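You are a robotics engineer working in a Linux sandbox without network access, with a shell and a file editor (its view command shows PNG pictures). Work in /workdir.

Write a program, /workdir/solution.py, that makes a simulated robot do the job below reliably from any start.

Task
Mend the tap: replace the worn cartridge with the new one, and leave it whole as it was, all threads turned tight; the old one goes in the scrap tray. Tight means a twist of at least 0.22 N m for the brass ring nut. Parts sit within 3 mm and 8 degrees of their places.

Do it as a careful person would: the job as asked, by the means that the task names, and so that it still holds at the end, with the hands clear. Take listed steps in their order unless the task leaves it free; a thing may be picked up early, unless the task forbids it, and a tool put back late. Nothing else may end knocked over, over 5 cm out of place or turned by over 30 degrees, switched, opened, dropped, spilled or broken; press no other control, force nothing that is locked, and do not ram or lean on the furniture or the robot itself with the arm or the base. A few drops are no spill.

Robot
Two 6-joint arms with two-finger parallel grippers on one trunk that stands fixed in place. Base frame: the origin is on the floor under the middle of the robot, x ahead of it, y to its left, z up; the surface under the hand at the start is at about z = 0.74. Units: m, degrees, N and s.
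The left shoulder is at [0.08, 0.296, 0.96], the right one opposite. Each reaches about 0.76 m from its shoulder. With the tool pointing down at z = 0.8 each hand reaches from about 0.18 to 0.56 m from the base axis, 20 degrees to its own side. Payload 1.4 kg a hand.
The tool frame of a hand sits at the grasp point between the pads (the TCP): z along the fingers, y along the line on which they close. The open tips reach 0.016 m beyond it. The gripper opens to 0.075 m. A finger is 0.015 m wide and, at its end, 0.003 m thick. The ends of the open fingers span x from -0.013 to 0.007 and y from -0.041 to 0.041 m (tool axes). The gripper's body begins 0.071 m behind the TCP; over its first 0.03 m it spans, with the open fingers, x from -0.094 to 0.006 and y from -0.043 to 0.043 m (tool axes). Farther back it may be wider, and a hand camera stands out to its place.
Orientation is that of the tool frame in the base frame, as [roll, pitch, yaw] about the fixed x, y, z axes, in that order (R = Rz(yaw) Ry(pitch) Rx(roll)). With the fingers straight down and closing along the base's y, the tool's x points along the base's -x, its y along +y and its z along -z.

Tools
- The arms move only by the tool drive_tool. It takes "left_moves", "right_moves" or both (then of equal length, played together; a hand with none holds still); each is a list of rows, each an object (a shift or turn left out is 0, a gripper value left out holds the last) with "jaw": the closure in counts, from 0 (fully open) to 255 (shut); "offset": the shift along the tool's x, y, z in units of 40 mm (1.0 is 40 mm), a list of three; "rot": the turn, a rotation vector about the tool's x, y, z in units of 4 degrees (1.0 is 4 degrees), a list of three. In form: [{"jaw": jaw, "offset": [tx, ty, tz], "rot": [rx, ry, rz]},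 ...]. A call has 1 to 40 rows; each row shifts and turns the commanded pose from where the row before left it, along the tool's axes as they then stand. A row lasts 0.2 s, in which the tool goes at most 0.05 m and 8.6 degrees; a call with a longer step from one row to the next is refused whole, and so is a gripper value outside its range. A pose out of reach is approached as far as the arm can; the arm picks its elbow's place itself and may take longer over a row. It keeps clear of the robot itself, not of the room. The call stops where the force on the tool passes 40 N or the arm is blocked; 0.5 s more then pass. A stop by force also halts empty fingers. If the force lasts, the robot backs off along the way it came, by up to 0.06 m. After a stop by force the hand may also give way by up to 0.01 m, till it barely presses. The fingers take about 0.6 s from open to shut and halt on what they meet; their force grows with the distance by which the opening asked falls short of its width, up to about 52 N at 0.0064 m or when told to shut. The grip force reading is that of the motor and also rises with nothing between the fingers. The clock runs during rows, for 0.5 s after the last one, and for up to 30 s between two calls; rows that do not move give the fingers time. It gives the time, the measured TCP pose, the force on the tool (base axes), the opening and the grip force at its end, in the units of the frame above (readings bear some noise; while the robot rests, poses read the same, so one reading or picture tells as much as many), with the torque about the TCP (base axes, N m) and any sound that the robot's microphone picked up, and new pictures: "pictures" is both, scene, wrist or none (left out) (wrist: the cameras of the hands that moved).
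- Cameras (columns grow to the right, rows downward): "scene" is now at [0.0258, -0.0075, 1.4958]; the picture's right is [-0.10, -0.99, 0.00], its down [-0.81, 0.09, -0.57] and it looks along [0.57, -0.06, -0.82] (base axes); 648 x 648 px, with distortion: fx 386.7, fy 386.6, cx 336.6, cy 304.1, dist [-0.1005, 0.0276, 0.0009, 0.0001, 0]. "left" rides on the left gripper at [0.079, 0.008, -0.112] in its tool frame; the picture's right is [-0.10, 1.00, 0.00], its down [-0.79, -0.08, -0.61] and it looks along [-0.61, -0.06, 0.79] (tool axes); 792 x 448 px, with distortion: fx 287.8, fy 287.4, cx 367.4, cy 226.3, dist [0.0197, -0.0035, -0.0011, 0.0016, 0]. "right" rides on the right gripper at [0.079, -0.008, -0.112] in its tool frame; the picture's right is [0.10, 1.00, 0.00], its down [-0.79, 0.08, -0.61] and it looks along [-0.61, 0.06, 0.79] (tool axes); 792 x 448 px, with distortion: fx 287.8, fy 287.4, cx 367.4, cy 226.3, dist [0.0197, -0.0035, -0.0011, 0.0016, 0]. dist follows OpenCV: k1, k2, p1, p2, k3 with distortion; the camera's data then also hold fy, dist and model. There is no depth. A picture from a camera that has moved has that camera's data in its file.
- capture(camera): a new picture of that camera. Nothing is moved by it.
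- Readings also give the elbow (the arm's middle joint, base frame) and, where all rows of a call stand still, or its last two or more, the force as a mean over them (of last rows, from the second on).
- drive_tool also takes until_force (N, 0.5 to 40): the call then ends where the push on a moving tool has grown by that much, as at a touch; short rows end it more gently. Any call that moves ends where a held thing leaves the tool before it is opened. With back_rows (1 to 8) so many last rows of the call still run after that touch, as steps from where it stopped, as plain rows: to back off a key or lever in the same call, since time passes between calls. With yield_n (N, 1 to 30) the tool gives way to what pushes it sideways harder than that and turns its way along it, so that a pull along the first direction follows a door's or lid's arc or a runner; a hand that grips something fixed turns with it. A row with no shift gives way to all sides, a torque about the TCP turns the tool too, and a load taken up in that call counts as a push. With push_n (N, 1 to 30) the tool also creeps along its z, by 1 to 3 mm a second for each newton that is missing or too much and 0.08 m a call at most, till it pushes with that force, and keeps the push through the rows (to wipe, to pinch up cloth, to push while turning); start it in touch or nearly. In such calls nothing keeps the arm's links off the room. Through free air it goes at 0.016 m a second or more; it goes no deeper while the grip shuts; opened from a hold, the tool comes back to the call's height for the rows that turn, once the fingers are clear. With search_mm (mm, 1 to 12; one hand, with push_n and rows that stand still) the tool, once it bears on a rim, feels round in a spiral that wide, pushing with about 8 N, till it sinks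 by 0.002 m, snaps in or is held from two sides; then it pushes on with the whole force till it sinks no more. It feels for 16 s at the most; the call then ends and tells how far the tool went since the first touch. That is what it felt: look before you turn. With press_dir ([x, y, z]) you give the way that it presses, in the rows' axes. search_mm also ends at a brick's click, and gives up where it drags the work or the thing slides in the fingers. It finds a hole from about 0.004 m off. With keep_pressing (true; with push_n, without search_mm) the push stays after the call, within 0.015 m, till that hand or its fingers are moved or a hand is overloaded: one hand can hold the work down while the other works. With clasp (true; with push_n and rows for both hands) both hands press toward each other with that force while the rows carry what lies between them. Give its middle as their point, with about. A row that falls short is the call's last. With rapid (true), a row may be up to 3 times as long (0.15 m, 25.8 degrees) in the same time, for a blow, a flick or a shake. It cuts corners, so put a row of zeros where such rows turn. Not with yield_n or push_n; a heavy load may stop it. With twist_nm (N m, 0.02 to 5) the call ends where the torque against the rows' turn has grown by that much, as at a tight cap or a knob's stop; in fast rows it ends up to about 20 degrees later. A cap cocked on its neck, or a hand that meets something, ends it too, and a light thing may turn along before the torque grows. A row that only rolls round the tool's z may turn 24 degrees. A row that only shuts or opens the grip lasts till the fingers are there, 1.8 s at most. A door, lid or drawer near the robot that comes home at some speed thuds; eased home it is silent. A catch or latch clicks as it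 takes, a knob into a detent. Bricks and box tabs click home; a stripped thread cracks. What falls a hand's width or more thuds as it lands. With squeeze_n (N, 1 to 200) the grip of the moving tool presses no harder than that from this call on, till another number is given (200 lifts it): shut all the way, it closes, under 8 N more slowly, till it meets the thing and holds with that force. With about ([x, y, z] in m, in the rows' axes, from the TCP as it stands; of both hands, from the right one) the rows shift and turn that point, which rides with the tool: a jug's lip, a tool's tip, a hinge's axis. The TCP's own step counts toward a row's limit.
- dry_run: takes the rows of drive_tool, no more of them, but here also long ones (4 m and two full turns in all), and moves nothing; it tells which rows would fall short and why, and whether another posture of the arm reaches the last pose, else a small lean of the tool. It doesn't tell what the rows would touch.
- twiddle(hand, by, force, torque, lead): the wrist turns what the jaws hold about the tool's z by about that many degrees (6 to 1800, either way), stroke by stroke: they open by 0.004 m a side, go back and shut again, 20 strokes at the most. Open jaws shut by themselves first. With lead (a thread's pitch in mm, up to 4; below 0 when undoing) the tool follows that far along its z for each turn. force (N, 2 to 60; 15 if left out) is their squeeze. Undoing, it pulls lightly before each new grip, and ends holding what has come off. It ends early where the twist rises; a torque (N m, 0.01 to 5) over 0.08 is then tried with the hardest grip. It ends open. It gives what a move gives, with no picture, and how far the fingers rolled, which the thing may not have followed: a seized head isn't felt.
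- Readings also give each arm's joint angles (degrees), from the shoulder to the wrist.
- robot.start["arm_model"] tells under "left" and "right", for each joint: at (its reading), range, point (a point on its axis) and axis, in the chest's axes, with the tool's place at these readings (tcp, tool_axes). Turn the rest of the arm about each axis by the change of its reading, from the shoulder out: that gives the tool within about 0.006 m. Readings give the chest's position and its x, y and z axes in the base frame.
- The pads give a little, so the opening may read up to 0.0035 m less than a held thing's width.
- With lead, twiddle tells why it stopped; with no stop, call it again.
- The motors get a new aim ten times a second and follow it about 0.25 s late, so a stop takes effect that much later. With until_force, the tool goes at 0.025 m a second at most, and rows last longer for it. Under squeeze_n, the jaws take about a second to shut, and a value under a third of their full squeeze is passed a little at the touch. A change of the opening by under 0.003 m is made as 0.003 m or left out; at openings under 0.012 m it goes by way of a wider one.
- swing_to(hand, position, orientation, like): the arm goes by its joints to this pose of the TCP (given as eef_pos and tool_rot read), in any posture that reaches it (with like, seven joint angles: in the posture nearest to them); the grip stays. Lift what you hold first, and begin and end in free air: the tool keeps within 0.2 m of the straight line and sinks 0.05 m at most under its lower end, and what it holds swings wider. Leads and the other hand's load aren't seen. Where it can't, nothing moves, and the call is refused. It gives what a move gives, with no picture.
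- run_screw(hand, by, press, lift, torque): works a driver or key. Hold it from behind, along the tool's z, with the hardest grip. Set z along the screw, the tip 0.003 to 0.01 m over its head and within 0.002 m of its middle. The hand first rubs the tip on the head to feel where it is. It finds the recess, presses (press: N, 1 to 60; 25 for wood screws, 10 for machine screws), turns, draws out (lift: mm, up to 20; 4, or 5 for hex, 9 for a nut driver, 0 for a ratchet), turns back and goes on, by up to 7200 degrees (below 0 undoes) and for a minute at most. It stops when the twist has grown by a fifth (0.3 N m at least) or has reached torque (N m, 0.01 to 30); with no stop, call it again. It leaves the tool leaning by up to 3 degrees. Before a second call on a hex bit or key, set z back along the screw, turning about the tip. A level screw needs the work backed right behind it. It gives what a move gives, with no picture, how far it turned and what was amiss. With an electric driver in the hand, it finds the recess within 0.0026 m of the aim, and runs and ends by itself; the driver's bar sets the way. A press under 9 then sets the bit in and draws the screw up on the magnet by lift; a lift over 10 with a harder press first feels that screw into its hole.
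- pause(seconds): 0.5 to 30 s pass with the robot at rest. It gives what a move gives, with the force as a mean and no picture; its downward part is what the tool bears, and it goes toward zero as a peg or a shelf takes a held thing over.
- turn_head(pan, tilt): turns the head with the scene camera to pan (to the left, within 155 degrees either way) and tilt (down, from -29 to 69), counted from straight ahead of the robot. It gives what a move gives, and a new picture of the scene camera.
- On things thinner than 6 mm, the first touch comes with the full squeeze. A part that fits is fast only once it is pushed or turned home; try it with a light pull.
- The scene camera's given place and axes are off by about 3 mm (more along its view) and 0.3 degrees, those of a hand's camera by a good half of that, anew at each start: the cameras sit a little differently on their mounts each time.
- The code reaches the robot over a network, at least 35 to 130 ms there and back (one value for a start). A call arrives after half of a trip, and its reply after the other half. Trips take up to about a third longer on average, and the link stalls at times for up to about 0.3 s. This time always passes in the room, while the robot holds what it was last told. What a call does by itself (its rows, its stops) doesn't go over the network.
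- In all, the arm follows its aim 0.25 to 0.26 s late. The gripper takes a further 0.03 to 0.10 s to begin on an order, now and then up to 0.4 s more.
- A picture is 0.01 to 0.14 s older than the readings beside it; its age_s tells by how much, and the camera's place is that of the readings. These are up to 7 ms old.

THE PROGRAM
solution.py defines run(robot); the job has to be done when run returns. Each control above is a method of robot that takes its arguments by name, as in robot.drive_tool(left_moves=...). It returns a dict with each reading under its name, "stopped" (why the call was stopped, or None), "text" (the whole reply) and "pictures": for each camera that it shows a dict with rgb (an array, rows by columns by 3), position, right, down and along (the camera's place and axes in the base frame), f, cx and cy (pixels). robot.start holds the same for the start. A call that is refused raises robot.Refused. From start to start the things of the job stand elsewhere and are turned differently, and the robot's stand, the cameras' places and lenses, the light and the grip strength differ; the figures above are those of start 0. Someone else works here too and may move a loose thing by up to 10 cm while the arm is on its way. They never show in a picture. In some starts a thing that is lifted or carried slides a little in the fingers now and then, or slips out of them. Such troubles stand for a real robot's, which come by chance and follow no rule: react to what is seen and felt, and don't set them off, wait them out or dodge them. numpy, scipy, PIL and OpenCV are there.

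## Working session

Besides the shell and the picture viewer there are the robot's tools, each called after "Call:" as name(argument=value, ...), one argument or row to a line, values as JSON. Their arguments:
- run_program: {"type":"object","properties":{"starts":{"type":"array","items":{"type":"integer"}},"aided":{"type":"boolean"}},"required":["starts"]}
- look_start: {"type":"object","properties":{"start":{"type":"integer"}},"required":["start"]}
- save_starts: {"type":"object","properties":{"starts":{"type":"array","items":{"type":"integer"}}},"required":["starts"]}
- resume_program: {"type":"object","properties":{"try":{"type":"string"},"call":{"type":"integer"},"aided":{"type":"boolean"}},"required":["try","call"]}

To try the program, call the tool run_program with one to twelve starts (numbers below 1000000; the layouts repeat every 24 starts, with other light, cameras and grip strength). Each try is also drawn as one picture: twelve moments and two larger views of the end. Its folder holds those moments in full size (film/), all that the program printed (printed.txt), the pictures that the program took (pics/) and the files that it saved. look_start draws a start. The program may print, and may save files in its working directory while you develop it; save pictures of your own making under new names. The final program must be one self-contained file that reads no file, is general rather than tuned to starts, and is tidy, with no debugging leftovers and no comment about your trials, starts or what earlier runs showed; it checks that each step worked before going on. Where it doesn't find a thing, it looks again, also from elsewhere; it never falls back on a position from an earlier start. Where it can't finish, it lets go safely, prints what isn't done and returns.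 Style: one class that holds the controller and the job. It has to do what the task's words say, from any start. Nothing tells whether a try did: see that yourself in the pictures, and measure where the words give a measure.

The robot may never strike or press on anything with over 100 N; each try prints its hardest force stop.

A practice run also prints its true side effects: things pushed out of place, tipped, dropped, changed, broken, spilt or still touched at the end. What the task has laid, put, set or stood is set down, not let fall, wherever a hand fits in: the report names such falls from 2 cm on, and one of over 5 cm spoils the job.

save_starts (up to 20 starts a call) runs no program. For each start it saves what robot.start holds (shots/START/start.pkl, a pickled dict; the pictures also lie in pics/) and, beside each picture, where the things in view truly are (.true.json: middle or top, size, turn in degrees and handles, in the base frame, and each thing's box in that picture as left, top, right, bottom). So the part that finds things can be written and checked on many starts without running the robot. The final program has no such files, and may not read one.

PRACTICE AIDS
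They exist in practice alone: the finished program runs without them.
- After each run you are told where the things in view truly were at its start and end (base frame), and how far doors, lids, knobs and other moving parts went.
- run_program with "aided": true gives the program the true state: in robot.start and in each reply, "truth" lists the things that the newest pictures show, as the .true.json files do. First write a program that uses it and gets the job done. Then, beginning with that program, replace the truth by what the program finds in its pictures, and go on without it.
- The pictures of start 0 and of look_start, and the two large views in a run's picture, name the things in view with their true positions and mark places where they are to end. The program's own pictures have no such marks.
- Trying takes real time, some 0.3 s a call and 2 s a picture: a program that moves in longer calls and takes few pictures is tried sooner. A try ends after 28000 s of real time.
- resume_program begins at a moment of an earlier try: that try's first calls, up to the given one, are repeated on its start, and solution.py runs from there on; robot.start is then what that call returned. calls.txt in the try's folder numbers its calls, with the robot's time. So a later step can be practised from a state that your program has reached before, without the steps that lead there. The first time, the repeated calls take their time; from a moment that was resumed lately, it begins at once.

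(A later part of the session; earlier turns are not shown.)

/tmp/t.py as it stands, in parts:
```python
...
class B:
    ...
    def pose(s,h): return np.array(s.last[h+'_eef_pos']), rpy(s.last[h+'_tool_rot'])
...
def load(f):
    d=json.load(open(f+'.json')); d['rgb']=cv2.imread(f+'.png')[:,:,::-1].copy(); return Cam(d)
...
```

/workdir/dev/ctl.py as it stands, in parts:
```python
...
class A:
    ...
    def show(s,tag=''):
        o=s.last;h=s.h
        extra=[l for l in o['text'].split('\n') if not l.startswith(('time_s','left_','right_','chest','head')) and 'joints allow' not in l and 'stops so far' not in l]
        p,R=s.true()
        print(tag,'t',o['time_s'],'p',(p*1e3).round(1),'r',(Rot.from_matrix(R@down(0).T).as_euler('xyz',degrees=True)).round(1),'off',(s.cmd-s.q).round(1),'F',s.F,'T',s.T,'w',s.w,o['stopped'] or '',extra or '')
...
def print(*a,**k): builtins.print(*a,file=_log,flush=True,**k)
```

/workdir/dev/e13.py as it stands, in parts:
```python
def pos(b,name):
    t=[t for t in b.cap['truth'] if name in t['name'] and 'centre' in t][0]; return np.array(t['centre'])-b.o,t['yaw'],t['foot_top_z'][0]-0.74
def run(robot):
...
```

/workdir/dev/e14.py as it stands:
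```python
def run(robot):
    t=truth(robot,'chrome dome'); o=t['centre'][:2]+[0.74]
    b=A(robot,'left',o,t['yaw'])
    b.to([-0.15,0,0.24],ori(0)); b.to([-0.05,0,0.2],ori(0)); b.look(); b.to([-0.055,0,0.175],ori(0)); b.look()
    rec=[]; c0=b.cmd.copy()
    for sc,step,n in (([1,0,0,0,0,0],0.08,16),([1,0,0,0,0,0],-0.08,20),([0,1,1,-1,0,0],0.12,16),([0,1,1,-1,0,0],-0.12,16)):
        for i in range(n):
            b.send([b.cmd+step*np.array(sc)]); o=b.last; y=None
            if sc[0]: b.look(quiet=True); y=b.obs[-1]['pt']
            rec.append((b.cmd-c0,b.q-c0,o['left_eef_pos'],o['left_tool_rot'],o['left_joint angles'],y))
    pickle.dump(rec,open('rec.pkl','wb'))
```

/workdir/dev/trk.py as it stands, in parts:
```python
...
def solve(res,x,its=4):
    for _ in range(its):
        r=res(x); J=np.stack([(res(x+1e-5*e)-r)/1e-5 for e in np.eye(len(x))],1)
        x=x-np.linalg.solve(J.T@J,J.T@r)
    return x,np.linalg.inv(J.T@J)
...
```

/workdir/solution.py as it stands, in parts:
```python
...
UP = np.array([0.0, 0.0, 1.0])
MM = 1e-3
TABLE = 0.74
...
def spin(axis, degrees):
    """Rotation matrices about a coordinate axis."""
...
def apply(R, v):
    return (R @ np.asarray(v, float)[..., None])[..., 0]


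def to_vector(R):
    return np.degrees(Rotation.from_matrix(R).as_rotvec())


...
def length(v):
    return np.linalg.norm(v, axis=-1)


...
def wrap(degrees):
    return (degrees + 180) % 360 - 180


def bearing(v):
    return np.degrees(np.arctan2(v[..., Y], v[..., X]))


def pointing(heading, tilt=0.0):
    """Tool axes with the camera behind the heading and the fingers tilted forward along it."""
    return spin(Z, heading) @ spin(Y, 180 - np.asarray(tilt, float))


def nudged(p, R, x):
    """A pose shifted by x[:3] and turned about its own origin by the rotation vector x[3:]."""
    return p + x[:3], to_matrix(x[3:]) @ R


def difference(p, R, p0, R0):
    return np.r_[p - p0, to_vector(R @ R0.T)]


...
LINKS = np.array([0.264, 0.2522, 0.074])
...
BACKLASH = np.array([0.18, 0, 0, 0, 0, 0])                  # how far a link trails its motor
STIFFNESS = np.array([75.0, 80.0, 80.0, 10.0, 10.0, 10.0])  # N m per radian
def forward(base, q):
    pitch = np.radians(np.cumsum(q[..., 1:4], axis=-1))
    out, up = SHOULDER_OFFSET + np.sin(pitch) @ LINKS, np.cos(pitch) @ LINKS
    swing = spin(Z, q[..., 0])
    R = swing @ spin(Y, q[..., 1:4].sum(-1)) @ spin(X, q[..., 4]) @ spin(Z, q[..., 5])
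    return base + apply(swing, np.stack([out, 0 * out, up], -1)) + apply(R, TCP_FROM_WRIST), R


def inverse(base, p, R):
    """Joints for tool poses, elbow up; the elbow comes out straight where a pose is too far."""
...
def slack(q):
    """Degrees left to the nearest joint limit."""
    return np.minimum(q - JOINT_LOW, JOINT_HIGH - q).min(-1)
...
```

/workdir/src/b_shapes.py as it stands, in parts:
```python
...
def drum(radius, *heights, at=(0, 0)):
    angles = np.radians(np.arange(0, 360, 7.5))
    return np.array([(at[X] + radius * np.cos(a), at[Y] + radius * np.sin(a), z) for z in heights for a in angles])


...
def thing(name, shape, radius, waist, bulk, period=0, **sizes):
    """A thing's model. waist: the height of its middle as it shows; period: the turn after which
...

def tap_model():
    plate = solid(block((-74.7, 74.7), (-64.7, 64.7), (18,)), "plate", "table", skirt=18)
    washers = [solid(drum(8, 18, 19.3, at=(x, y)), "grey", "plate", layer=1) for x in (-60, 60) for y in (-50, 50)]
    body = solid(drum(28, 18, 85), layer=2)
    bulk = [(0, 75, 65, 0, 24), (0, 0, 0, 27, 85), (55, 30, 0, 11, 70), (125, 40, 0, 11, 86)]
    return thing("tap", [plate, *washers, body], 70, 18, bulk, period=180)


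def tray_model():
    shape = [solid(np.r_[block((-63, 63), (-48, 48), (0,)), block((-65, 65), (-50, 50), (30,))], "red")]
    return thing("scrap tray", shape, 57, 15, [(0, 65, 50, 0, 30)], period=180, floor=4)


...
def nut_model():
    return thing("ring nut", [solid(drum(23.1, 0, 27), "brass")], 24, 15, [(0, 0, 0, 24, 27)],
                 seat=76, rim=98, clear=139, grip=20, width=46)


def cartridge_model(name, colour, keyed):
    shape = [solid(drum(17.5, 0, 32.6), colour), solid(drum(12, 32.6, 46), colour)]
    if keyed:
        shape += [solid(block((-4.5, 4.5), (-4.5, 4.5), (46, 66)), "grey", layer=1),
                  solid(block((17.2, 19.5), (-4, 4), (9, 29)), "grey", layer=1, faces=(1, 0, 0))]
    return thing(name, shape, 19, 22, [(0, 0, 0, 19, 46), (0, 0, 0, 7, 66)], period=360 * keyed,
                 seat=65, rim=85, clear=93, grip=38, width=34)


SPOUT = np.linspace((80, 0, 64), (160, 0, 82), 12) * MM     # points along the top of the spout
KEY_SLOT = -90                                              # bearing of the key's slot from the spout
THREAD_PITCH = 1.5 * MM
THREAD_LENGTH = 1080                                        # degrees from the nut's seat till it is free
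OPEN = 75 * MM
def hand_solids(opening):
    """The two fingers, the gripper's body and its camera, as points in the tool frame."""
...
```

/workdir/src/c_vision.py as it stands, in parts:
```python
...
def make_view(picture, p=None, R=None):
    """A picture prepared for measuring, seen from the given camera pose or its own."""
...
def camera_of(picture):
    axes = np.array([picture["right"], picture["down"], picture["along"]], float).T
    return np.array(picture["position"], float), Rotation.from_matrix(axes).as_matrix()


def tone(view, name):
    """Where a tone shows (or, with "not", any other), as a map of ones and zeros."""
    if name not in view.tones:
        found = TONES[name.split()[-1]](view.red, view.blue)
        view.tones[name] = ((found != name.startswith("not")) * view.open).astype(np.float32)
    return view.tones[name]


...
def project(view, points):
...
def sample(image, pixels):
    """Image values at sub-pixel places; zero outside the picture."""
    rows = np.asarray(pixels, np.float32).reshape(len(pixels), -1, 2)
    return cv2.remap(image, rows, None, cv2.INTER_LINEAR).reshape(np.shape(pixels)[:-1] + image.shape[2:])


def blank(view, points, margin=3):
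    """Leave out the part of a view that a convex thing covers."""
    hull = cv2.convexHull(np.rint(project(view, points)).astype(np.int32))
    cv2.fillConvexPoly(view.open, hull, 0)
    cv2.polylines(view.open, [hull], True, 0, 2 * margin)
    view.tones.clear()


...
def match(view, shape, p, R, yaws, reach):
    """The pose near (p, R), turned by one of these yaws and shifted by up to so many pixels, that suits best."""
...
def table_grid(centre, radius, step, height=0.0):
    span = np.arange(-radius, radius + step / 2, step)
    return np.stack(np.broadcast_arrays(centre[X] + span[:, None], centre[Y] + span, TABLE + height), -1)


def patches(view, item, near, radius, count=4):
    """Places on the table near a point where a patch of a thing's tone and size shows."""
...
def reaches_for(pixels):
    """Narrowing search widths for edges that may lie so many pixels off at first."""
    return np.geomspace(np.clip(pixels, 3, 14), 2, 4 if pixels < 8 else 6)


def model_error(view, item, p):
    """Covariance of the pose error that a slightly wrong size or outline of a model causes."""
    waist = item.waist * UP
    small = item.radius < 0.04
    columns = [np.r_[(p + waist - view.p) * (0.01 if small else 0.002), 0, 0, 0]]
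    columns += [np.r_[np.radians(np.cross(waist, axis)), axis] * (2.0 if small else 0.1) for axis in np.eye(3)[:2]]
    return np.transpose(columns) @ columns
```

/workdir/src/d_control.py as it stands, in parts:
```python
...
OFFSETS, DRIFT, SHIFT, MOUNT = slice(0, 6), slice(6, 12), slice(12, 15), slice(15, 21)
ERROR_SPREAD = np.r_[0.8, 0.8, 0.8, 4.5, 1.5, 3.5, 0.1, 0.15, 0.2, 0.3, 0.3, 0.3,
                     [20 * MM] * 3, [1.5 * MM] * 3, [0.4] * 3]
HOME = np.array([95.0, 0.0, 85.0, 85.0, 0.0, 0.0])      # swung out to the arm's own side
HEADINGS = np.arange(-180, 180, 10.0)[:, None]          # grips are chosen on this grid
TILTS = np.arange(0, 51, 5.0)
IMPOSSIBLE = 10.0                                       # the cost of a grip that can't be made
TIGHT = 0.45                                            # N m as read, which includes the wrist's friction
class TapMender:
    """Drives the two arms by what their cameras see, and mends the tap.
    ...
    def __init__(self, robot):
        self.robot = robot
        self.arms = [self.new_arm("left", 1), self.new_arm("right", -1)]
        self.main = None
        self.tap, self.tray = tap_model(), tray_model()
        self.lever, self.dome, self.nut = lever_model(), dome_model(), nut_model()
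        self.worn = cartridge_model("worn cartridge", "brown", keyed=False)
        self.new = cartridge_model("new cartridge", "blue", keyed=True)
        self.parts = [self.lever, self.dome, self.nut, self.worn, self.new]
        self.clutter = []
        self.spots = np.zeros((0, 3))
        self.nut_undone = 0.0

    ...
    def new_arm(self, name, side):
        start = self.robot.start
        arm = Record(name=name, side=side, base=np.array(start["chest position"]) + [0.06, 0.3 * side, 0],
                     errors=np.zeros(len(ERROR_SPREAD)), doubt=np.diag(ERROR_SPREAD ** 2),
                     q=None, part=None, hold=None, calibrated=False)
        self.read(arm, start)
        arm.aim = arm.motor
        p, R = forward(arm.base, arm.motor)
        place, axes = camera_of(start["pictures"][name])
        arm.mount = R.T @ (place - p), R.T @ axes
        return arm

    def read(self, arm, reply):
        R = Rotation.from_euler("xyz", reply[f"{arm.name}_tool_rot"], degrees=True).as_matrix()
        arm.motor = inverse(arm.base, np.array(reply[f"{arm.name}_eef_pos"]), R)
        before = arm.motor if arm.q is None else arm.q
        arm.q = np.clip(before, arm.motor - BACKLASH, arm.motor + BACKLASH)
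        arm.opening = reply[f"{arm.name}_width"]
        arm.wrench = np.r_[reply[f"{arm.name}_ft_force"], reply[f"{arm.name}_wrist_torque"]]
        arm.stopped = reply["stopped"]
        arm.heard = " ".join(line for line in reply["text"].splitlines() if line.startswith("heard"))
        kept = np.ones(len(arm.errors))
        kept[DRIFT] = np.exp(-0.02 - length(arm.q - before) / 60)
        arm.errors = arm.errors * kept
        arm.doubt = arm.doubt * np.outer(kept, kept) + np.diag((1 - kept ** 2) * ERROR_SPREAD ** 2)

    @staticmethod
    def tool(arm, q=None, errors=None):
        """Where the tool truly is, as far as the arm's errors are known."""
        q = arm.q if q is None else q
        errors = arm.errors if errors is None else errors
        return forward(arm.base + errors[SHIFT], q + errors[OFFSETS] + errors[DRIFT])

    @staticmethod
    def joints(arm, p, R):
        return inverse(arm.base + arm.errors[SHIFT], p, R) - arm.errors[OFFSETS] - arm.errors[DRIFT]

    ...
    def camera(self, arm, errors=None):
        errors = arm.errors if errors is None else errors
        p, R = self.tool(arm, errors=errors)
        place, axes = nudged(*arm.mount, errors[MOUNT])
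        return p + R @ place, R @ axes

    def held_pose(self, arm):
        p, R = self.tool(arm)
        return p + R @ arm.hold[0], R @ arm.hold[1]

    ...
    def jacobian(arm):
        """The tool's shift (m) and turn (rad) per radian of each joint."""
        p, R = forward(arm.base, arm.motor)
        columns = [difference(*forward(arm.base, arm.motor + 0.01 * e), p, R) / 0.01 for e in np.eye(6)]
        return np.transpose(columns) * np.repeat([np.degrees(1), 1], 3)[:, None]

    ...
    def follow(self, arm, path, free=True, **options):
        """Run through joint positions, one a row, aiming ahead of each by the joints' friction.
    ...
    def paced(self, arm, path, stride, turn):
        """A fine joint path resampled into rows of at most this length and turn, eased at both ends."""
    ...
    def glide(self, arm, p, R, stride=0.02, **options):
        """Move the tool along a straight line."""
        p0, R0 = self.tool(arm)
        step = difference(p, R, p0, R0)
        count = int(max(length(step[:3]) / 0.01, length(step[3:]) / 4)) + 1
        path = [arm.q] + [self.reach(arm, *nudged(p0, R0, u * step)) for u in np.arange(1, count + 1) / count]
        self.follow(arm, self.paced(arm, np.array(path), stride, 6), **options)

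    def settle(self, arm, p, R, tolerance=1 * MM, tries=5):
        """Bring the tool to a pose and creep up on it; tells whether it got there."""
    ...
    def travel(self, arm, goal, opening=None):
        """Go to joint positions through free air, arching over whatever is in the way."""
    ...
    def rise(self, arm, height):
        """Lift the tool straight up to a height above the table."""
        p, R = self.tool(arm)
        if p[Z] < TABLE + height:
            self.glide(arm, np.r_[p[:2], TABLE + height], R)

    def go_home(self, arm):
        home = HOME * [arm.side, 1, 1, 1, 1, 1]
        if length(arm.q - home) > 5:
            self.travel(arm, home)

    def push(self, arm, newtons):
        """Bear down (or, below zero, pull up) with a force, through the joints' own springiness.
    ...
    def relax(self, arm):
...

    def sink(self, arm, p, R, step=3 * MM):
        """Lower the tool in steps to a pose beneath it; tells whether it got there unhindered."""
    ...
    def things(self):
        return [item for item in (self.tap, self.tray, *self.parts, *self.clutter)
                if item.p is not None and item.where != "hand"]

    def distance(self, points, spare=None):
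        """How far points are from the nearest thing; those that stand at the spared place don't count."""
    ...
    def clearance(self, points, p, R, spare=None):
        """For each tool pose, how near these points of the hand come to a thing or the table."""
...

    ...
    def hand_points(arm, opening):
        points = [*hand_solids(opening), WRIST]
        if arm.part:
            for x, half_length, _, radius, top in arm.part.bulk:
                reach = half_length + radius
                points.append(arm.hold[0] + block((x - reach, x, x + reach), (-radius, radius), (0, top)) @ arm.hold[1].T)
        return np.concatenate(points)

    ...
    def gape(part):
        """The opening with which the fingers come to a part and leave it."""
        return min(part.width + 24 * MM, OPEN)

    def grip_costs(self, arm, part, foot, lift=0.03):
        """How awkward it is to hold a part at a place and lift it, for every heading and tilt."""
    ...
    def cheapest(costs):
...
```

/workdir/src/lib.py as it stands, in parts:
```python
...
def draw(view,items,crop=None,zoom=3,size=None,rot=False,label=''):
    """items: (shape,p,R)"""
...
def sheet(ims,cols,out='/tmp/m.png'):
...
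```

```bash
cd /workdir/src; python3 - <<'E'
s=open('d_control.py').read()
a=s.index('    def read(self'); b=s.index('    @staticmethod\n    def tool')
s=s[:a]+'''    def read(self, arm, reply):
        R = Rotation.from_euler("xyz", reply[f"{arm.name}_tool_rot"], degrees=True).as_matrix()
        self.track(arm, np.array(reply[f"{arm.name}_eef_pos"]), R)
        arm.opening = reply[f"{arm.name}_width"]
        arm.wrench = np.r_[reply[f"{arm.name}_ft_force"], reply[f"{arm.name}_wrist_torque"]]
        arm.stopped = reply["stopped"]
        arm.heard = " ".join(line for line in reply["text"].splitlines() if line.startswith("heard"))

    @staticmethod
    def track(arm, p, R):
        """Take in the pose that the motors read; what was learnt of the drift fades as they move."""
        arm.motor = inverse(arm.base, p, R)
        before = arm.motor if arm.q is None else arm.q
        arm.q = np.clip(before, arm.motor - BACKLASH, arm.motor + BACKLASH)
        kept = np.ones(len(arm.errors))
        kept[DRIFT] = np.exp(-0.02 - length(arm.q - before) / 60)
        arm.errors = arm.errors * kept
        arm.doubt = arm.doubt * np.outer(kept, kept) + np.diag((1 - kept ** 2) * ERROR_SPREAD ** 2)

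'''+s[b:]
s=s.replace('''        self.clutter = []
''','''        self.platform = thing("robot's platform", [], 0, 0, [(0, 120, 430, 0, 130)])
        self.platform.p = np.array([0.047, 0, TABLE])
        self.clutter = []
''').replace('(self.tap, self.tray, *self.parts, *self.clutter)','(self.tap, self.tray, self.platform, *self.parts, *self.clutter)')
a=s.index('        if arm.part:\n            for x, half'); b=s.index('        return np.concatenate(points)')
s=s[:a]+'''        if arm.part:
            points += [arm.hold[0] + box @ arm.hold[1].T for box in boxes(arm.part)]
'''+s[b:]
open('d_control.py','w').write(s)
s=open('b_shapes.py').read()
s=s.replace('''def tap_model''','''def boxes(item):
    """The corners of the rounded boxes that a thing fills, in its own frame."""
    ring = drum(1, 0)[3::6]
    return [np.concatenate([(x, 0, z) + np.sign(ring) * (half_length, half_width, 0) + radius * ring for z in (0, top)])
            for x, half_length, half_width, radius, top in item.bulk]


def tap_model''')
open('b_shapes.py','w').write(s)
E
cat > e_look.py <<'E'

    # ------------------------------------------------------------ looking

    def snap(self, arm):
        """A view from the arm's camera, without the hand itself."""
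        picture = self.robot.capture(camera=arm.name)["pictures"][arm.name]
        place, axes = camera_of(picture)
        R = axes @ arm.mount[1].T
        self.track(arm, place - R @ arm.mount[0], R)
        view = make_view(picture, *self.camera(arm))
        p, R = self.tool(arm)
        for points in hand_solids(arm.opening):
            blank(view, p + points @ R.T)
        return view

    def sway(self, arm, p):
        """How a thing at p seems to move in the arm's pictures, per unit of each of the arm's errors."""
        place, axes = self.camera(arm)
        columns = []
        for step in np.diag(ERROR_SPREAD * 1e-3):
            there, turned = self.camera(arm, arm.errors + step)
            back = axes @ turned.T
            columns.append(difference(place + back @ (p - there), back, p, np.eye(3)) / step.sum())
        return np.transpose(columns)

    def learn(self, arm, view, sway, spread, result):
        """Kalman update of the arm's errors from a fit whose prior covariance was spread."""
        gain = arm.doubt @ sway.T @ np.linalg.inv(spread)
        arm.errors = arm.errors + gain @ result.x
        arm.doubt = arm.doubt - gain @ (spread - result.doubt) @ gain.T
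        view.p, view.R = self.camera(arm)

    def sight_tap(self, arm, view):
        """Correct what is known of the arm by the tap's plate, which never moves; tells if it showed."""
        tap = self.tap
        p, R = tap.p, spin(Z, tap.yaw)
        doubt = arm.doubt
        for _ in range(1 if arm.calibrated else 2):
            arm.doubt, sway = doubt, self.sway(arm, p)
            spread = sway @ doubt @ sway.T + model_error(view, tap, p)
            pixels = 3 * np.sqrt(spread[X, X] + spread[Y, Y]) * view.focal[0] / length(p - view.p)
            yaws = [0] if arm.calibrated else np.arange(-12, 13, 4)
            start = difference(*match(view, tap.shape, p, R, yaws, pixels + 6), p, R)
            result = fit(view, tap.shape, p, R, spread, start, reaches_for(pixels / 2))
            if result.hits < 35 or result.share < 0.5 or result.x @ np.linalg.solve(spread, result.x) > 60:
                return False
            self.learn(arm, view, sway, spread, result)
        arm.calibrated = True
        return True

    def sight_thing(self, view, item, near, radius, arm=None):
        """Find a thing that stands on the table near a place, and note its pose; tells if it showed."""
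        free = np.diag([0.02, 0.02, 0, 0, 0, 10]) ** 2
        best = None
        for p in patches(view, item, near, radius):
            size = item.radius * view.focal[0] / length(p - view.p)
            p, R = match(view, item.shape, p, np.eye(3), np.arange(0, item.period or 1, 10), 0.6 * size + 2)
            sway = self.sway(arm, p) if arm else None
            spread = free + model_error(view, item, p) + (sway @ arm.doubt @ sway.T if arm else 1e-8 * np.eye(6))
            result = fit(view, item.shape, p, R, spread, reaches=reaches_for(size / 6))
            score = result.share ** 2 * np.sqrt(result.hits)
            if result.share > (0.55 if arm else 0.35) and result.hits >= size / 2 + 3 and (not best or score > best[0]):
                best = score, nudged(p, R, free @ np.linalg.solve(spread, result.x)), (sway, spread, result)
        if best:
            _, (item.p, R), evidence = best
            item.yaw = bearing(R[:, X])
            if arm:
                self.learn(arm, view, *evidence)
        return bool(best)

    def sight_held(self, arm, view):
        """Measure how the held part sits in the fingers; tells if it showed."""
        part = arm.part
        place, axes = self.tool(arm)
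        p, R = self.held_pose(arm)
        frame = np.kron(np.eye(2), axes)
        spread = frame @ np.diag([3 * MM, 1 * MM, 3 * MM, 0.5, 1.0, 3.0]) ** 2 @ frame.T
        result = fit(view, part.shape, p, R, spread, reaches=reaches_for(8))
        found = result.share > 0.5 and result.hits >= 15
        if found:
            p, R = nudged(p, R, result.x)
            arm.hold = axes.T @ (p - place), axes.T @ R
        for box in boxes(part):
            blank(view, p + box @ R.T)
        return found

    def look(self, arm):
        """Take a picture near the tap; tells if both the plate and any held part showed."""
        view = self.snap(arm)
        held = not arm.part or self.sight_held(arm, view)
        return self.sight_tap(arm, view) and held

    def go_to_see(self, arm, target, distance, turn=0.0):
        """Bring a place into the clear part of the arm's picture, the hand turned so far on the wrist."""
        distances = distance + np.arange(0, 0.21, 0.04)[:, None, None]
        R = pointing(HEADINGS, TILTS)
        p = target - apply(R, arm.mount[0] + distances[..., None] * (spin(Y, -19) @ UP))
        q = self.joints(arm, p, R)
        room = self.clearance(self.hand_points(arm, OPEN), p, R)
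        costs = (5 * distances + 0.02 * TILTS + 0.02 * abs(wrap(HEADINGS - q[..., 0] - turn))
                 + IMPOSSIBLE * ((slack(q) < 1) | (room < 0.045)))
        if costs.min() > IMPOSSIBLE:
            return False
        self.travel(arm, q[np.unravel_index(np.argmin(costs), costs.shape)])
        return True

    def calibrate(self, arm, views):
        """Learn the arm's errors from so many views of the tap's plate."""
        for turn in (0, -55, 55, -25, 25):
            if views and self.go_to_see(arm, self.tap.p, 0.32, turn):
                views -= self.sight_tap(arm, self.snap(arm))
        return views == 0

    # ------------------------------------------------------------ the survey

    def scene_views(self):
        """Views of the head camera with the arms out of the way, from one head pose after another."""
        for arm in self.arms:
            self.go_home(arm)
        pan = self.robot.start["head pan, tilt"][0]
        for turn, tilt in ((0, 54), (-35, 50), (35, 50), (-70, 45), (70, 45), (0, 68), (0, 35)):
            view = make_view(self.robot.turn_head(pan=float(np.clip(pan + turn, -150, 150)), tilt=tilt)["pictures"]["scene"])
            blank(view, self.platform.p + boxes(self.platform)[0][8:], margin=8)
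            for arm in self.arms:
                for link in arm_solids(arm.base, arm.motor):
                    blank(view, link)
            yield view

    def sight_spout(self, view):
        """The plate looks alike from both ends; the spout tells which is its front."""
        shown = [sample(tone(view, "not table"), project(view, self.tap.p + SPOUT @ spin(Z, self.tap.yaw + turn).T)).mean()
                 for turn in (0, 180)]
        self.tap.yaw += 180 * np.argmax(shown)
        return max(shown) > min(shown) + 0.3

    def survey(self):
        """Find the tap, the tray and the new cartridge, and map the table."""
        missing = [self.tap, self.tray, self.new]
        mapped = None
        for view in self.scene_views():
            for item in list(missing):
                found = self.sight_thing(view, item, np.array([0.3, 0, TABLE]), 0.75)
                if found and (item is not self.tap or self.sight_spout(view)):
                    missing = [other for other in missing if other is not item]
                    mapped = view if item is self.tap else mapped
            if not missing:
                break
        if missing:
            raise RuntimeError(f"the {missing[0].name} is nowhere to be seen")
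        for part in (self.lever, self.dome, self.nut, self.worn):
            self.note_seated(part)
        self.map_table(mapped)
        self.main = min(self.arms, key=lambda arm: length((self.tap.p - arm.base)[:2]))

    def map_table(self, view):
        """Note the free spots on the table, and as clutter whatever else stands on it."""
        step = 5 * MM
        grid = table_grid(self.tap.p, 0.8, step)
        pixels = project(view, grid)
        bare = ndimage.binary_closing(sample(tone(view, "table"), pixels) > 0.5, iterations=2)
        labels, _ = ndimage.label(bare)
        bare = labels == np.argmax(np.bincount(labels[bare]))
        self.spots = grid[::3, ::3][ndimage.distance_transform_edt(bare)[::3, ::3] * step > 0.05]
        for item in (self.tap, self.tray, *self.parts):
            for box in boxes(item):
                blank(view, item.p + box @ spin(Z, item.yaw).T, margin=6)
        top = cv2.fillConvexPoly(np.zeros(bare.shape, np.uint8), cv2.convexHull(np.argwhere(bare)[:, ::-1].astype(np.int32)), 1)
        unknown = ndimage.binary_erosion(top, iterations=3) & ~bare & (sample(view.open, pixels) > 0)
        labels, count = ndimage.label(ndimage.binary_opening(unknown))
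        for label in range(1, count + 1):
            points = grid[labels == label][:, :2]
            middle, size, yaw = cv2.minAreaRect(points.astype(np.float32))
            away = length(points - view.p[:2])
            height = (view.p[Z] - TABLE) * (1 - away.min() / away.max())    # at most, by what it hides
            item = thing("clutter", [], 0, 0, [(0, size[0] / 2 / MM, size[1] / 2 / MM, 4, 1.3 * height / MM)])
            item.p, item.yaw = np.r_[middle, TABLE], yaw
            self.clutter.append(item)
E
python3 - <<'E'
s=open('/workdir/src/b_shapes.py').read()
s=s.replace('''WRIST =''','''def arm_solids(base, q):
    """Generous hulls round an arm's upper arm, forearm and hand."""
    pitch = np.radians(np.cumsum(q[1:3]))
    links = np.c_[np.sin(pitch), [0, 0], np.cos(pitch)] * LINKS[:2, None] @ spin(Z, q[0]).T
    chain = [base - 0.05 * UP, *(base + np.cumsum(links, axis=0)), forward(base, q)[0]]
    ball = np.r_[drum(85, -30, 30), drum(40, -80, 80)] * MM
    return [np.r_[a + ball, b + ball] for a, b in zip(chain, chain[1:])]


WRIST =''')
open('/workdir/src/b_shapes.py','w').write(s)
E
cat > f_job.py <<'E'

    # ------------------------------------------------------------ picking and placing

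    def seat(self, part):
        """Where a part's foot is on the tap, and the bearing of its lever arm or key there."""
        return self.tap.p + part.seat * UP, self.tap.yaw + (0 if part is self.lever else KEY_SLOT)

    def note_seated(self, part):
        part.p, part.yaw = self.seat(part)
        part.where = "tap"

    def tool_for(self, arm, foot, R):
        """The tool pose that gives the held part this pose."""
        axes = R @ arm.hold[1].T
        return foot - axes @ arm.hold[0], axes

    def grasp(self, arm, part):
        """Shut the fingers on a part at its noted pose, and check that they hold it."""
        self.send(arm, [], opening=0, rest=1)
        if abs(arm.opening - part.width) > 3.5 * MM:
            self.send(arm, [], opening=self.gape(part))
            raise RuntimeError(f"the fingers missed the {part.name}")
        p, R = self.tool(arm)
        arm.part, arm.hold = part, (R.T @ (part.p - p) * [1, 0, 1], R.T @ spin(Z, part.yaw))
        part.where = "hand"

    def release(self, arm, where):
        part = arm.part
        self.relax(arm)
        part.p, R = self.held_pose(arm)
        part.yaw, part.where, arm.part = bearing(R[:, X]), where, None
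        self.send(arm, [], opening=self.gape(part))
        if where == "tap":
            self.note_seated(part)
        else:
            part.p[Z] = TABLE

    def lose(self, arm):
        part = arm.part
        part.p, part.where, arm.part = np.r_[self.held_pose(arm)[0][:2], TABLE], "table", None
        raise RuntimeError(f"the {part.name} slipped out of the fingers")

    def find(self, arm, item):
        """Find a thing again from where the hand is, else from elsewhere, else with the head camera."""
        def seen(radius):
            view = self.snap(arm)
            if arm.part:
                self.sight_held(arm, view)
            return self.sight_thing(view, item, item.p, radius, arm)

        if seen(0.13):
            return
        for turn in (0, 60, -60):
            if self.go_to_see(arm, item.p, 0.3, turn) and seen(0.22):
                return
        if not any(self.sight_thing(view, item, self.tap.p, 0.8) for view in self.scene_views()):
            raise RuntimeError(f"the {item.name} is nowhere to be seen")

    def hover(self, arm, foot, part, heading, tilt, height=0.075, opening=None):
        """Travel to where the hand is above the pose in which it holds a part standing at foot."""
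        self.travel(arm, self.reach(arm, foot + (part.grip + height) * UP, pointing(heading, tilt)), opening)

    def pick(self, arm, part, onward):
        """Take a part from the table; onward() gives the cost of each grip for what is to follow.

        Tells whether it was taken, which it isn't if, seen from near by, no grip suits.
        """
        for _ in range(4):
            costs = self.grip_costs(arm, part, part.p) + onward()
            if costs.min() > IMPOSSIBLE:
                return False
            heading, tilt = self.cheapest(costs)
            p, R = self.tool(arm)
            above = length((p - part.p)[:2]) < 0.025 and length(to_vector(R @ pointing(heading, tilt).T)) < 30
            if above and _:
                break
            self.hover(arm, part.p, part, heading, tilt, opening=self.gape(part))
            self.find(arm, part)
        R = pointing(heading, tilt)
        grip = lambda: part.p + part.grip * UP - 1.5 * MM * R[:, X]
        self.settle(arm, grip() + (part.bulk[:, 4].max() - part.grip + 0.025) * UP, R, 3 * MM)
        expected = part.p
        if not self.sight_thing(self.snap(arm), part, part.p, 0.03, arm) or length(part.p - expected) > 0.01:
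            self.rise(arm, 0.11)
            raise RuntimeError(f"the {part.name} is no longer where it was")
        self.settle(arm, grip(), R, 1.5 * MM)
        self.sight_thing(self.snap(arm), part, part.p, 0.015, arm)
        self.settle(arm, grip(), R)
        try:
            self.grasp(arm, part)
        finally:
            self.rise(arm, part.grip + 0.075)
        self.sight_held(arm, self.snap(arm))
        return True

    def hold_costs(self, arm, foot):
        """How awkward it is to stand the held part at a place, for every heading; and its poses there."""
        upright = arm.hold[1][:, Z]
        tilt = np.degrees(np.arctan2(-upright[X], -upright[Z]))
        costs = self.grip_costs(arm, arm.part, foot)[:, np.argmin(abs(TILTS - tilt))]
        return costs, HEADINGS[:, 0] + bearing(pointing(0, tilt) @ arm.hold[1][:, X])

    def set_down(self, arm, foot, yaw, where="table"):
        """Lower the held part until what is beneath bears it, let go and lift the hand."""
        p, R = self.tool_for(arm, foot, spin(Z, yaw))
        self.settle(arm, p + 6 * MM * UP, R, 2 * MM, tries=3)
        if self.sink(arm, p - 20 * MM * UP, R):
            raise RuntimeError(f"nothing bears the {arm.part.name}")
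        height = arm.part.grip + 0.075
        self.release(arm, where)
        self.rise(arm, height)

    def is_bare(self, arm, spot):
        view = self.snap(arm)
        self.sight_held(arm, view)
        pixels = project(view, table_grid(spot, 0.04, 4 * MM))
        return sample(tone(view, "not table"), pixels).mean() < 0.06

    def park(self, arm, taker, facing=None):
        """Stand the held part on a free spot that suits the arm which will take it from there.

        With facing, the part's key is to point that way from the taker's line of reach.
        """
        for _ in range(5):
            spots = self.spots[self.distance(self.spots) > 0.06]
            reach = {a.name: length((spots - a.base)[:, :2]) for a in self.arms}
            effort = (abs(reach[arm.name] - 0.36) + abs(reach[taker.name] - 0.36)
                      + 3 * np.maximum(0.10 - self.distance(spots), 0))
            if taker is arm:
                effort += 0.7 * length(spots - self.tap.p) + 0.5 * np.maximum(0.6 - np.max(list(reach.values()), 0), 0)
            choices = []
            for index in np.argsort(effort)[:90:6]:
                costs, yaws = self.hold_costs(arm, spots[index])
                if facing is not None:
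                    costs = costs + 0.03 * np.maximum(abs(wrap(yaws - bearing(spots[index] - taker.base) - facing)) - 20, 0)
                choices.append((costs.min() + 5 * effort[index], index, yaws[costs.argmin()]))
            cost, index, yaw = min(choices)
            spot = spots[index]
            self.travel(arm, self.reach(arm, *self.tool_for(arm, spot + 0.075 * UP, spin(Z, yaw))))
            if self.is_bare(arm, spot):
                return self.set_down(arm, spot, yaw)
            self.spots = self.spots[length(self.spots - spot) > 0.05]
        raise RuntimeError(f"there is no free spot for the {arm.part.name}")

    def use(self, arm):
        """Get the other arm out of the way, and let this one learn its errors if it hasn't yet."""
        for other in self.arms:
            if other is not arm:
                self.go_home(other)
        if not arm.calibrated:
            self.calibrate(arm, 1)

    def fetch(self, part, takers, onward, facing=None):
        """Have one of these arms hold a part with a grip that suits onward(arm).

        Where none can, the part is first moved to a handier spot, by whichever arm gets at it.
        """
        for _ in range(5):
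            best = lambda arm: (self.grip_costs(arm, part, part.p) + onward(arm)).min()
            taker = min(takers, key=best)
            if best(taker) < IMPOSSIBLE:
                self.use(taker)
                if self.pick(taker, part, lambda: onward(taker)):
                    return taker
                continue
            taker = min(takers, key=lambda arm: onward(arm).min())
            mover = min(self.arms, key=lambda arm: self.grip_costs(arm, part, part.p).min() + 2 * (arm is not taker))
            self.use(mover)
            if self.pick(mover, part, lambda: self.turning_costs(mover, part, facing)):
                self.park(mover, taker, facing)
        raise RuntimeError(f"no grip suits the {part.name}")

    def turning_costs(self, arm, part, facing):
        """What each grip costs for standing a part down again with its key facing a given way."""
        if facing is None:
            return 0
        roll = abs(wrap(HEADINGS - part.yaw + facing))
        return 0.02 * np.maximum(roll - 70, 0) + 1.0 * (abs(np.sin(np.radians(HEADINGS - part.yaw))) > 0.8)

    # ------------------------------------------------------------ work on the tap

    def tap_costs(self, part):
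        """What each grip costs for taking a part off the tap or putting it on, as it will point there."""
        foot, yaw = self.seat(part)
        costs = self.grip_costs(self.main, part, foot, lift=part.clear - part.seat)
        turn = np.radians(HEADINGS - yaw)
        if part is self.lever:
            return costs + IMPOSSIBLE * ((abs(np.sin(turn)) > 0.6) | (np.cos(turn) < 0)) + abs(np.sin(turn))
        if part is self.new:
            return costs + IMPOSSIBLE * (np.cos(turn) > -0.7) + abs(np.sin(turn))
        if part is self.nut:
            ahead = abs(wrap(HEADINGS[:, 0] - bearing(foot - self.main.base))) < 90
            return costs + self.grip_costs(self.main, part, foot, lift=6 * MM)[ahead].max(0)
        return costs

    def onward_to_tap(self, part):
        """The same costs, counted by the grip on the part as it stands on the table."""
        costs = self.tap_costs(part)
        if not part.period:
            return costs.min(0)
        return np.roll(costs, round(wrap(part.yaw - self.seat(part)[1]) / 10), axis=0)

    def go_over_tap(self, p, R, opening=None):
        """Travel to a pose from which the tap is worked on, and look."""
        arm = self.main
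        self.travel(arm, self.reach(arm, p, R), opening)
        self.look(arm)

    def servo(self, p, R, tolerance=1 * MM):
        """Bring the open hand to a pose at the tap, checking by the plate."""
        for _ in range(3):
            self.settle(self.main, p, R, tolerance)
            if self.look(self.main) and length(self.tool(self.main)[0] - p) < 1.5 * tolerance:
                return
        if length(self.tool(self.main)[0] - p) > 5 * MM:
            raise RuntimeError("the hand can't be brought to the tap")

    def pull_off(self, part):
        """Take hold of a push-fitted part and pull, harder and harder, till it comes off."""
        arm = self.main
        R = pointing(*self.cheapest(self.tap_costs(part)))
        p = part.p + part.grip * UP - 1.5 * MM * R[:, X]
        self.go_over_tap(self.tap.p + (part.clear + 0.03) * UP, R, self.gape(part))
        self.servo(p, R)
        self.grasp(arm, part)
        self.look(arm)
        for newtons in (8, 12, 15, 18, 21, 24, 27, 31, 35, 39):
            self.push(arm, -newtons)
            if self.tool(arm)[0][Z] > p[Z] + 12 * MM:
                return self.lift_clear(p, R)
        self.release(arm, "tap")
        raise RuntimeError(f"the {part.name} doesn't come off")

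    def lift_clear(self, p, R):
        arm = self.main
        self.relax(arm)
        self.glide(arm, p + (arm.part.clear - arm.part.seat + 8 * MM) * UP, R, stride=0.012)
        self.look(arm)

    def nut_pose(self, heading, tilt):
        R = pointing(heading, tilt)
        height = self.nut.seat + THREAD_PITCH * self.nut_undone / 360
        return self.tap.p + (height + self.nut.grip) * UP - 1.5 * MM * R[:, X], R

    def wind(self, start, end, tilt, turn=7.8, **options):
        """Turn the hand about the tap's axis from one heading to another."""
        arm = self.main
        path = [arm.q] + [self.reach(arm, *self.nut_pose(heading, tilt)) for heading in np.linspace(start, end, 30)[1:]]
        self.follow(arm, self.paced(arm, np.array(path), 0.01, turn), free=not arm.part, **options)

    def heading(self, arm):
        """The hand's heading, counted within half a turn of the arm's swing."""
        return arm.q[0] + wrap(bearing(self.tool(arm)[1][:, Y]) - 90 - arm.q[0])

    def stroke_ends(self):
        swing = bearing(self.tap.p - self.main.base)
        return swing - 95, swing + 95

    def grip_nut(self, heading, tilt):
        arm, nut = self.main, self.nut
        self.wind(self.heading(arm), heading, tilt)
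        p, R = self.nut_pose(heading, tilt)
        self.look(arm)
        self.settle(arm, p, R, 1.5 * MM, tries=3)
        nut.p = self.tap.p + (p[Z] - TABLE - nut.grip) * UP
        self.grasp(arm, nut)

    def unscrew(self):
        """Undo the ring nut stroke by stroke, till a light pull lifts it."""
        arm = self.main
        heading, tilt = self.cheapest(self.tap_costs(self.nut))
        low, high = self.stroke_ends()
        p, R = self.nut_pose(low, tilt)
        self.go_over_tap(p + 0.06 * UP, R, OPEN)
        self.servo(p, R, 2 * MM)
        for _ in range(12):
            self.grip_nut(low, tilt)
            self.wind(low, high, tilt)
            self.nut_undone = min(self.nut_undone + self.heading(arm) - low, THREAD_LENGTH)
            if self.nut_undone > THREAD_LENGTH / 2:
                height = self.tool(arm)[0][Z]
                self.push(arm, -7)
                if self.tool(arm)[0][Z] > height + 4 * MM:
                    self.nut_undone = THREAD_LENGTH
                    return self.lift_clear(*self.nut_pose(high, tilt))
            self.release(arm, "tap")
        raise RuntimeError("the ring nut doesn't come off")

    def align(self, foot, R):
        """Bring the held part to a pose over the tap, by pictures of it and the plate together."""
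        arm = self.main
        for _ in range(4):
            self.settle(arm, *self.tool_for(arm, foot, R), 0.7 * MM, tries=4)
            seen = self.look(arm)
            if seen and length((self.held_pose(arm)[0] - foot) * [1, 1, 0.3]) < 0.9 * MM:
                return
        if not seen:
            raise RuntimeError(f"the {arm.part.name} can't be seen in the fingers")

    def offer(self, part, depth):
        """Lower the held part onto the tap till its foot is at this height, feeling round if it stalls.

        Returns the tool's pose for the part on its seat.
        """
        arm = self.main
        foot, yaw = self.seat(part)
        if not part.period:
            costs, yaws = self.hold_costs(arm, foot + (part.clear - part.seat - 0.03) * UP)
            aside = abs(wrap(HEADINGS[:, 0] - self.stroke_ends()[1])) if part is self.nut else 0
            yaw = yaws[np.argmin(costs + 0.02 * aside)]
        self.go_over_tap(*self.tool_for(arm, self.tap.p + (part.clear + 0.015) * UP, spin(Z, yaw)))
        self.settle(arm, *self.tool_for(arm, self.tap.p + part.clear * UP, spin(Z, yaw)), 2 * MM)
        for ahead, aside, twist in ((0, 0, 0), (0, 0, 0), (1.5, 0, 4), (-1.5, 0, -4), (0, 1.5, 0), (0, -1.5, 0), (3, 0, 8), (-3, 0, -8)):
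            place = self.tap.p + spin(Z, self.heading(arm)) @ [ahead * MM, aside * MM, 0]
            R = spin(Z, yaw + twist)
            self.align(place + (part.rim + 5 * MM) * UP, R)
            if self.sink(arm, *self.tool_for(arm, place + depth * UP, R)):
                return self.tool_for(arm, place + part.seat * UP, R)
            self.relax(arm)
        self.lift_clear(*self.tool_for(arm, foot, spin(Z, yaw)))
        raise RuntimeError(f"the {part.name} doesn't go on")

    def push_on(self, part):
        """Fit the held part and press it home."""
        arm = self.main
        p, R = self.offer(part, part.seat + 8 * MM)
        self.sink(arm, p, R)
        snapped = False
        for newtons in (10, 15, 19, 23, 27):
            self.push(arm, newtons)
            snapped = "snap" in arm.heard
            if snapped:
                break
        self.relax(arm)
        self.look(arm)
        proud = self.held_pose(arm)[0][Z] - self.seat(part)[0][Z]
        self.release(arm, "tap")
        self.rise(arm, part.clear + 0.03)
        if not snapped and (part is not self.new or proud > 2 * MM):
            raise RuntimeError(f"the {part.name} isn't home")

    def screw_on(self):
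        """Start the held ring nut on its thread and turn it down till it is tight."""
        arm, nut = self.main, self.nut
        self.nut_undone = THREAD_LENGTH
        p, R = self.offer(nut, nut.seat + 7 * MM)
        self.sink(arm, p, R)
        tilt = np.degrees(np.arcsin(R[Z, X]) * -1)
        low, high = self.stroke_ends()
        for stroke in range(12):
            if stroke:
                self.grip_nut(high, tilt)
            start = self.heading(arm)
            self.wind(start, low, tilt, 7.8 if self.nut_undone > 350 else 4.5, twist_nm=0.25)
            self.nut_undone = max(self.nut_undone - (start - self.heading(arm)), 0)
            for _ in range(12):
                if arm.wrench[5] > TIGHT or not (arm.stopped or arm.wrench[5] > 0.2):
                    break
                self.send(arm, [arm.aim + [0, 0, 0, 0, 0, 1.2]], rest=2)
            tight = arm.wrench[5] > TIGHT
            self.release(arm, "tap")
            if tight:
                self.look(arm)
                return self.rise(arm, nut.clear + 0.03)
        raise RuntimeError("the ring nut doesn't get tight")

    # ------------------------------------------------------------ the job

    def take_off(self, part):
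        arm = self.main
        if part.where == "tap":
            self.unscrew() if part is self.nut else self.pull_off(part)
        if part.where == "hand" and part is not self.worn:
            self.park(arm, arm)

    def scrap(self, part):
        """Stand a part in the tray, passing it to the other arm by way of the table if need be."""
        onward = lambda arm: self.grip_costs(arm, part, self.tray.p + self.tray.floor * UP).min(0)
        arm = next((arm for arm in self.arms if arm.part is part), None) or self.fetch(part, self.arms, onward)
        for look in range(4):
            floor = self.tray.p + self.tray.floor * UP
            costs, yaws = self.hold_costs(arm, floor)
            if costs.min() > IMPOSSIBLE:
                self.park(arm, min(self.arms, key=lambda arm: onward(arm).min()))
                return self.scrap(part)
            yaw = yaws[costs.argmin()]
            if look and length((self.held_pose(arm)[0] - floor)[:2]) < 0.03:
                return self.set_down(arm, floor, yaw, "tray")
            self.travel(arm, self.reach(arm, *self.tool_for(arm, floor + 0.09 * UP, spin(Z, yaw))))
            self.find(arm, self.tray)
        raise RuntimeError("the hand doesn't get over the tray")

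    def put_on(self, part):
        if part.where == "table":
            self.fetch(part, [self.main], lambda arm: self.onward_to_tap(part),
                       {self.new.name: 180, self.lever.name: 0}.get(part.name))
        self.screw_on() if part is self.nut else self.push_on(part)

    def steps(self):
        steps = [(f"taking the {part.name} off", self.take_off, part) for part in (self.lever, self.dome, self.nut, self.worn)]
        steps += [("scrapping the worn cartridge", self.scrap, self.worn)]
        return steps + [(f"fitting the {part.name}", self.put_on, part) for part in (self.new, self.nut, self.dome, self.lever)]

    def mend(self):
        self.survey()
        if not self.calibrate(self.main, 3):
            raise RuntimeError("the tap doesn't show in the hand's camera")
        for name, step, part in self.steps():
            step(part)
        for arm in self.arms:
            self.go_home(arm)


def run(robot):
    TapMender(robot).mend()
E
cat > z_dbg.py <<'E'


# ======== development wrapper ========
import pickle, time, traceback, os, builtins, copy
np.set_printoptions(precision=1, suppress=True, linewidth=220)
_log = open('log.txt', 'w')
def log(*a):
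    s=' '.join(map(str,a))
    import re
    s=re.sub(r' +',' ',s).replace('[ ','[').replace(' ]',']')
    _log.write('  '*D.depth+s+'\n'); _log.flush()
D = Record(depth=0, calls=0, t=0, truth=[], pics=0, looks=[], job=None, fits=[], moves=[])
class Proxy:
    def __init__(s, r): s.r=r; s.start=r.start
    def __getattr__(s, n):
        f=getattr(s.r,n)
        if not callable(f) or isinstance(f,type): return f
        def g(**k):
            o=f(**k); D.calls+=1; D.t=o.get('time_s',D.t)
            if o.get('pictures'): D.truth=o.get('truth',[]); D.pics+=1
            ex=[l for l in o['text'].split('\n') if l and not l.startswith(('time_s','left_','right_','chest','head','taken')) and 'stops so far' not in l]
            if ex: log('!!',D.calls,[e[:150] for e in ex])
            return o
        return g
TN={'lever':'tap lever','dome':'chrome dome','ring nut':'brass ring nut','worn cartridge':'worn cartridge','new cartridge':'new cartridge','scrap tray':'scrap tray','tap':'chrome dome'}
def truth(item):
    L=[t for t in D.truth if t['name']==TN.get(item.name) and 'centre' in t]
    if not L: return None
    t=L[0]; p=np.array(t['centre']); yaw=t['yaw']; p[2]=t['foot_top_z'][0]
    if item.name=='lever': p=p-spin(Z,yaw)@[0.0325,0,0]
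    if 'cartridge' in item.name: yaw-=90; p=p-spin(Z,yaw)@[0.001,0,0]
    if item.name=='tap': p[2]=TABLE
    return p,yaw,t.get('tilt')
def cmp(item,p,R):
    t=truth(item)
    if t is None: return ''
    off=getattr(D,'off',np.zeros(3))
    return f'ERR {(p-off-t[0])*1e3} yaw {wrap(bearing(R[:,0])-t[1]) if item.period else 0:.1f} tilt {np.degrees(np.arccos(min(R[2,2],1))):.1f}/{t[2]}'
def state(job,arm):
    p,R=job.tool(arm); o=job.tap.p if job.tap.p is not None else 0
    lead=np.degrees(job.jacobian(arm).T@-arm.wrench/STIFFNESS)
    return f'#{D.calls} t{D.t} {arm.name[0]} p{(p-o)*1e3} h{job.heading(arm):.0f} tl{-np.degrees(np.arcsin(R[2,0])):.1f},{np.degrees(np.arcsin(R[2,1])):.1f} w{arm.opening*1e3:.1f} F{arm.wrench[:3]} Tz{arm.wrench[5]:.2f} lead{arm.aim-arm.motor} d{lead-(arm.aim-arm.motor)}'
def nm(a): return a.name if isinstance(a,Record) and hasattr(a,'name') else (f'{a:.3g}' if isinstance(a,float) else '' if isinstance(a,(np.ndarray,Record)) or callable(a) or isinstance(a,list) else str(a))
_fit=fit
def fit(*a,**k):
    r=_fit(*a,**k); D.fits.append(r); return r
def hook(name,enter):
    f=getattr(TapMender,name)
    def g(self,*a,**k):
        head=name+'('+','.join(x for x in map(nm,a) if x)+')'
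        if name in ('take_off','scrap','put_on') and D.depth==0:
            r=self.robot; self.robot=None; pickle.dump((self.__dict__,getattr(D,'off',0)),open(f'state_{D.calls}.pkl','wb')); self.robot=r
        if enter: log('>',head,f'#{D.calls} t{D.t}'); D.depth+=1
        arm=next((x for x in a if isinstance(x,Record) and hasattr(x,'aim')),self.main)
        if name.startswith('sight_') and name!='sight_spout':
            D.fits=[]; item=a[1] if name=='sight_thing' else None
            if name=='sight_thing' and len(a)<5: arm=None
            D.looks.append(dict(kind=name,pic=D.pics,arm=copy.deepcopy(arm),item=copy.deepcopy(item),tap=copy.deepcopy(self.tap),truth=D.truth,args=a[2:4] if item else None,off=getattr(D,'off',0)))
        try: r=f(self,*a,**k)
        finally:
            if enter: D.depth-=1
        fs=[(x.hits,round(float(x.share),2)) for x in D.fits]
        if name=='sight_tap': log(head,'pic',D.pics,r,fs,'x',D.fits[-1].x*[1e3,1e3,1e3,1,1,1],'p',(self.tool(arm)[0]-self.tap.p)*1e3, *(['off',arm.errors[OFFSETS],'t',arm.errors[SHIFT]*1e3,'m',arm.errors[MOUNT]*[1e3,1e3,1e3,1,1,1]] if D.pics%10==0 or D.pics<6 else []))
        elif name=='sight_thing':
            it=a[1]
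            if it.name=='tap' and r and truth(it): D.off=it.p-truth(it)[0]
            log(head,'pic',D.pics,r,fs,*([(it.p-self.tap.p)*1e3,f'{it.yaw:.0f}',cmp(it,it.p,spin(Z,it.yaw))] if r else []))
        elif name=='sight_held':
            D.held=arm if r else None
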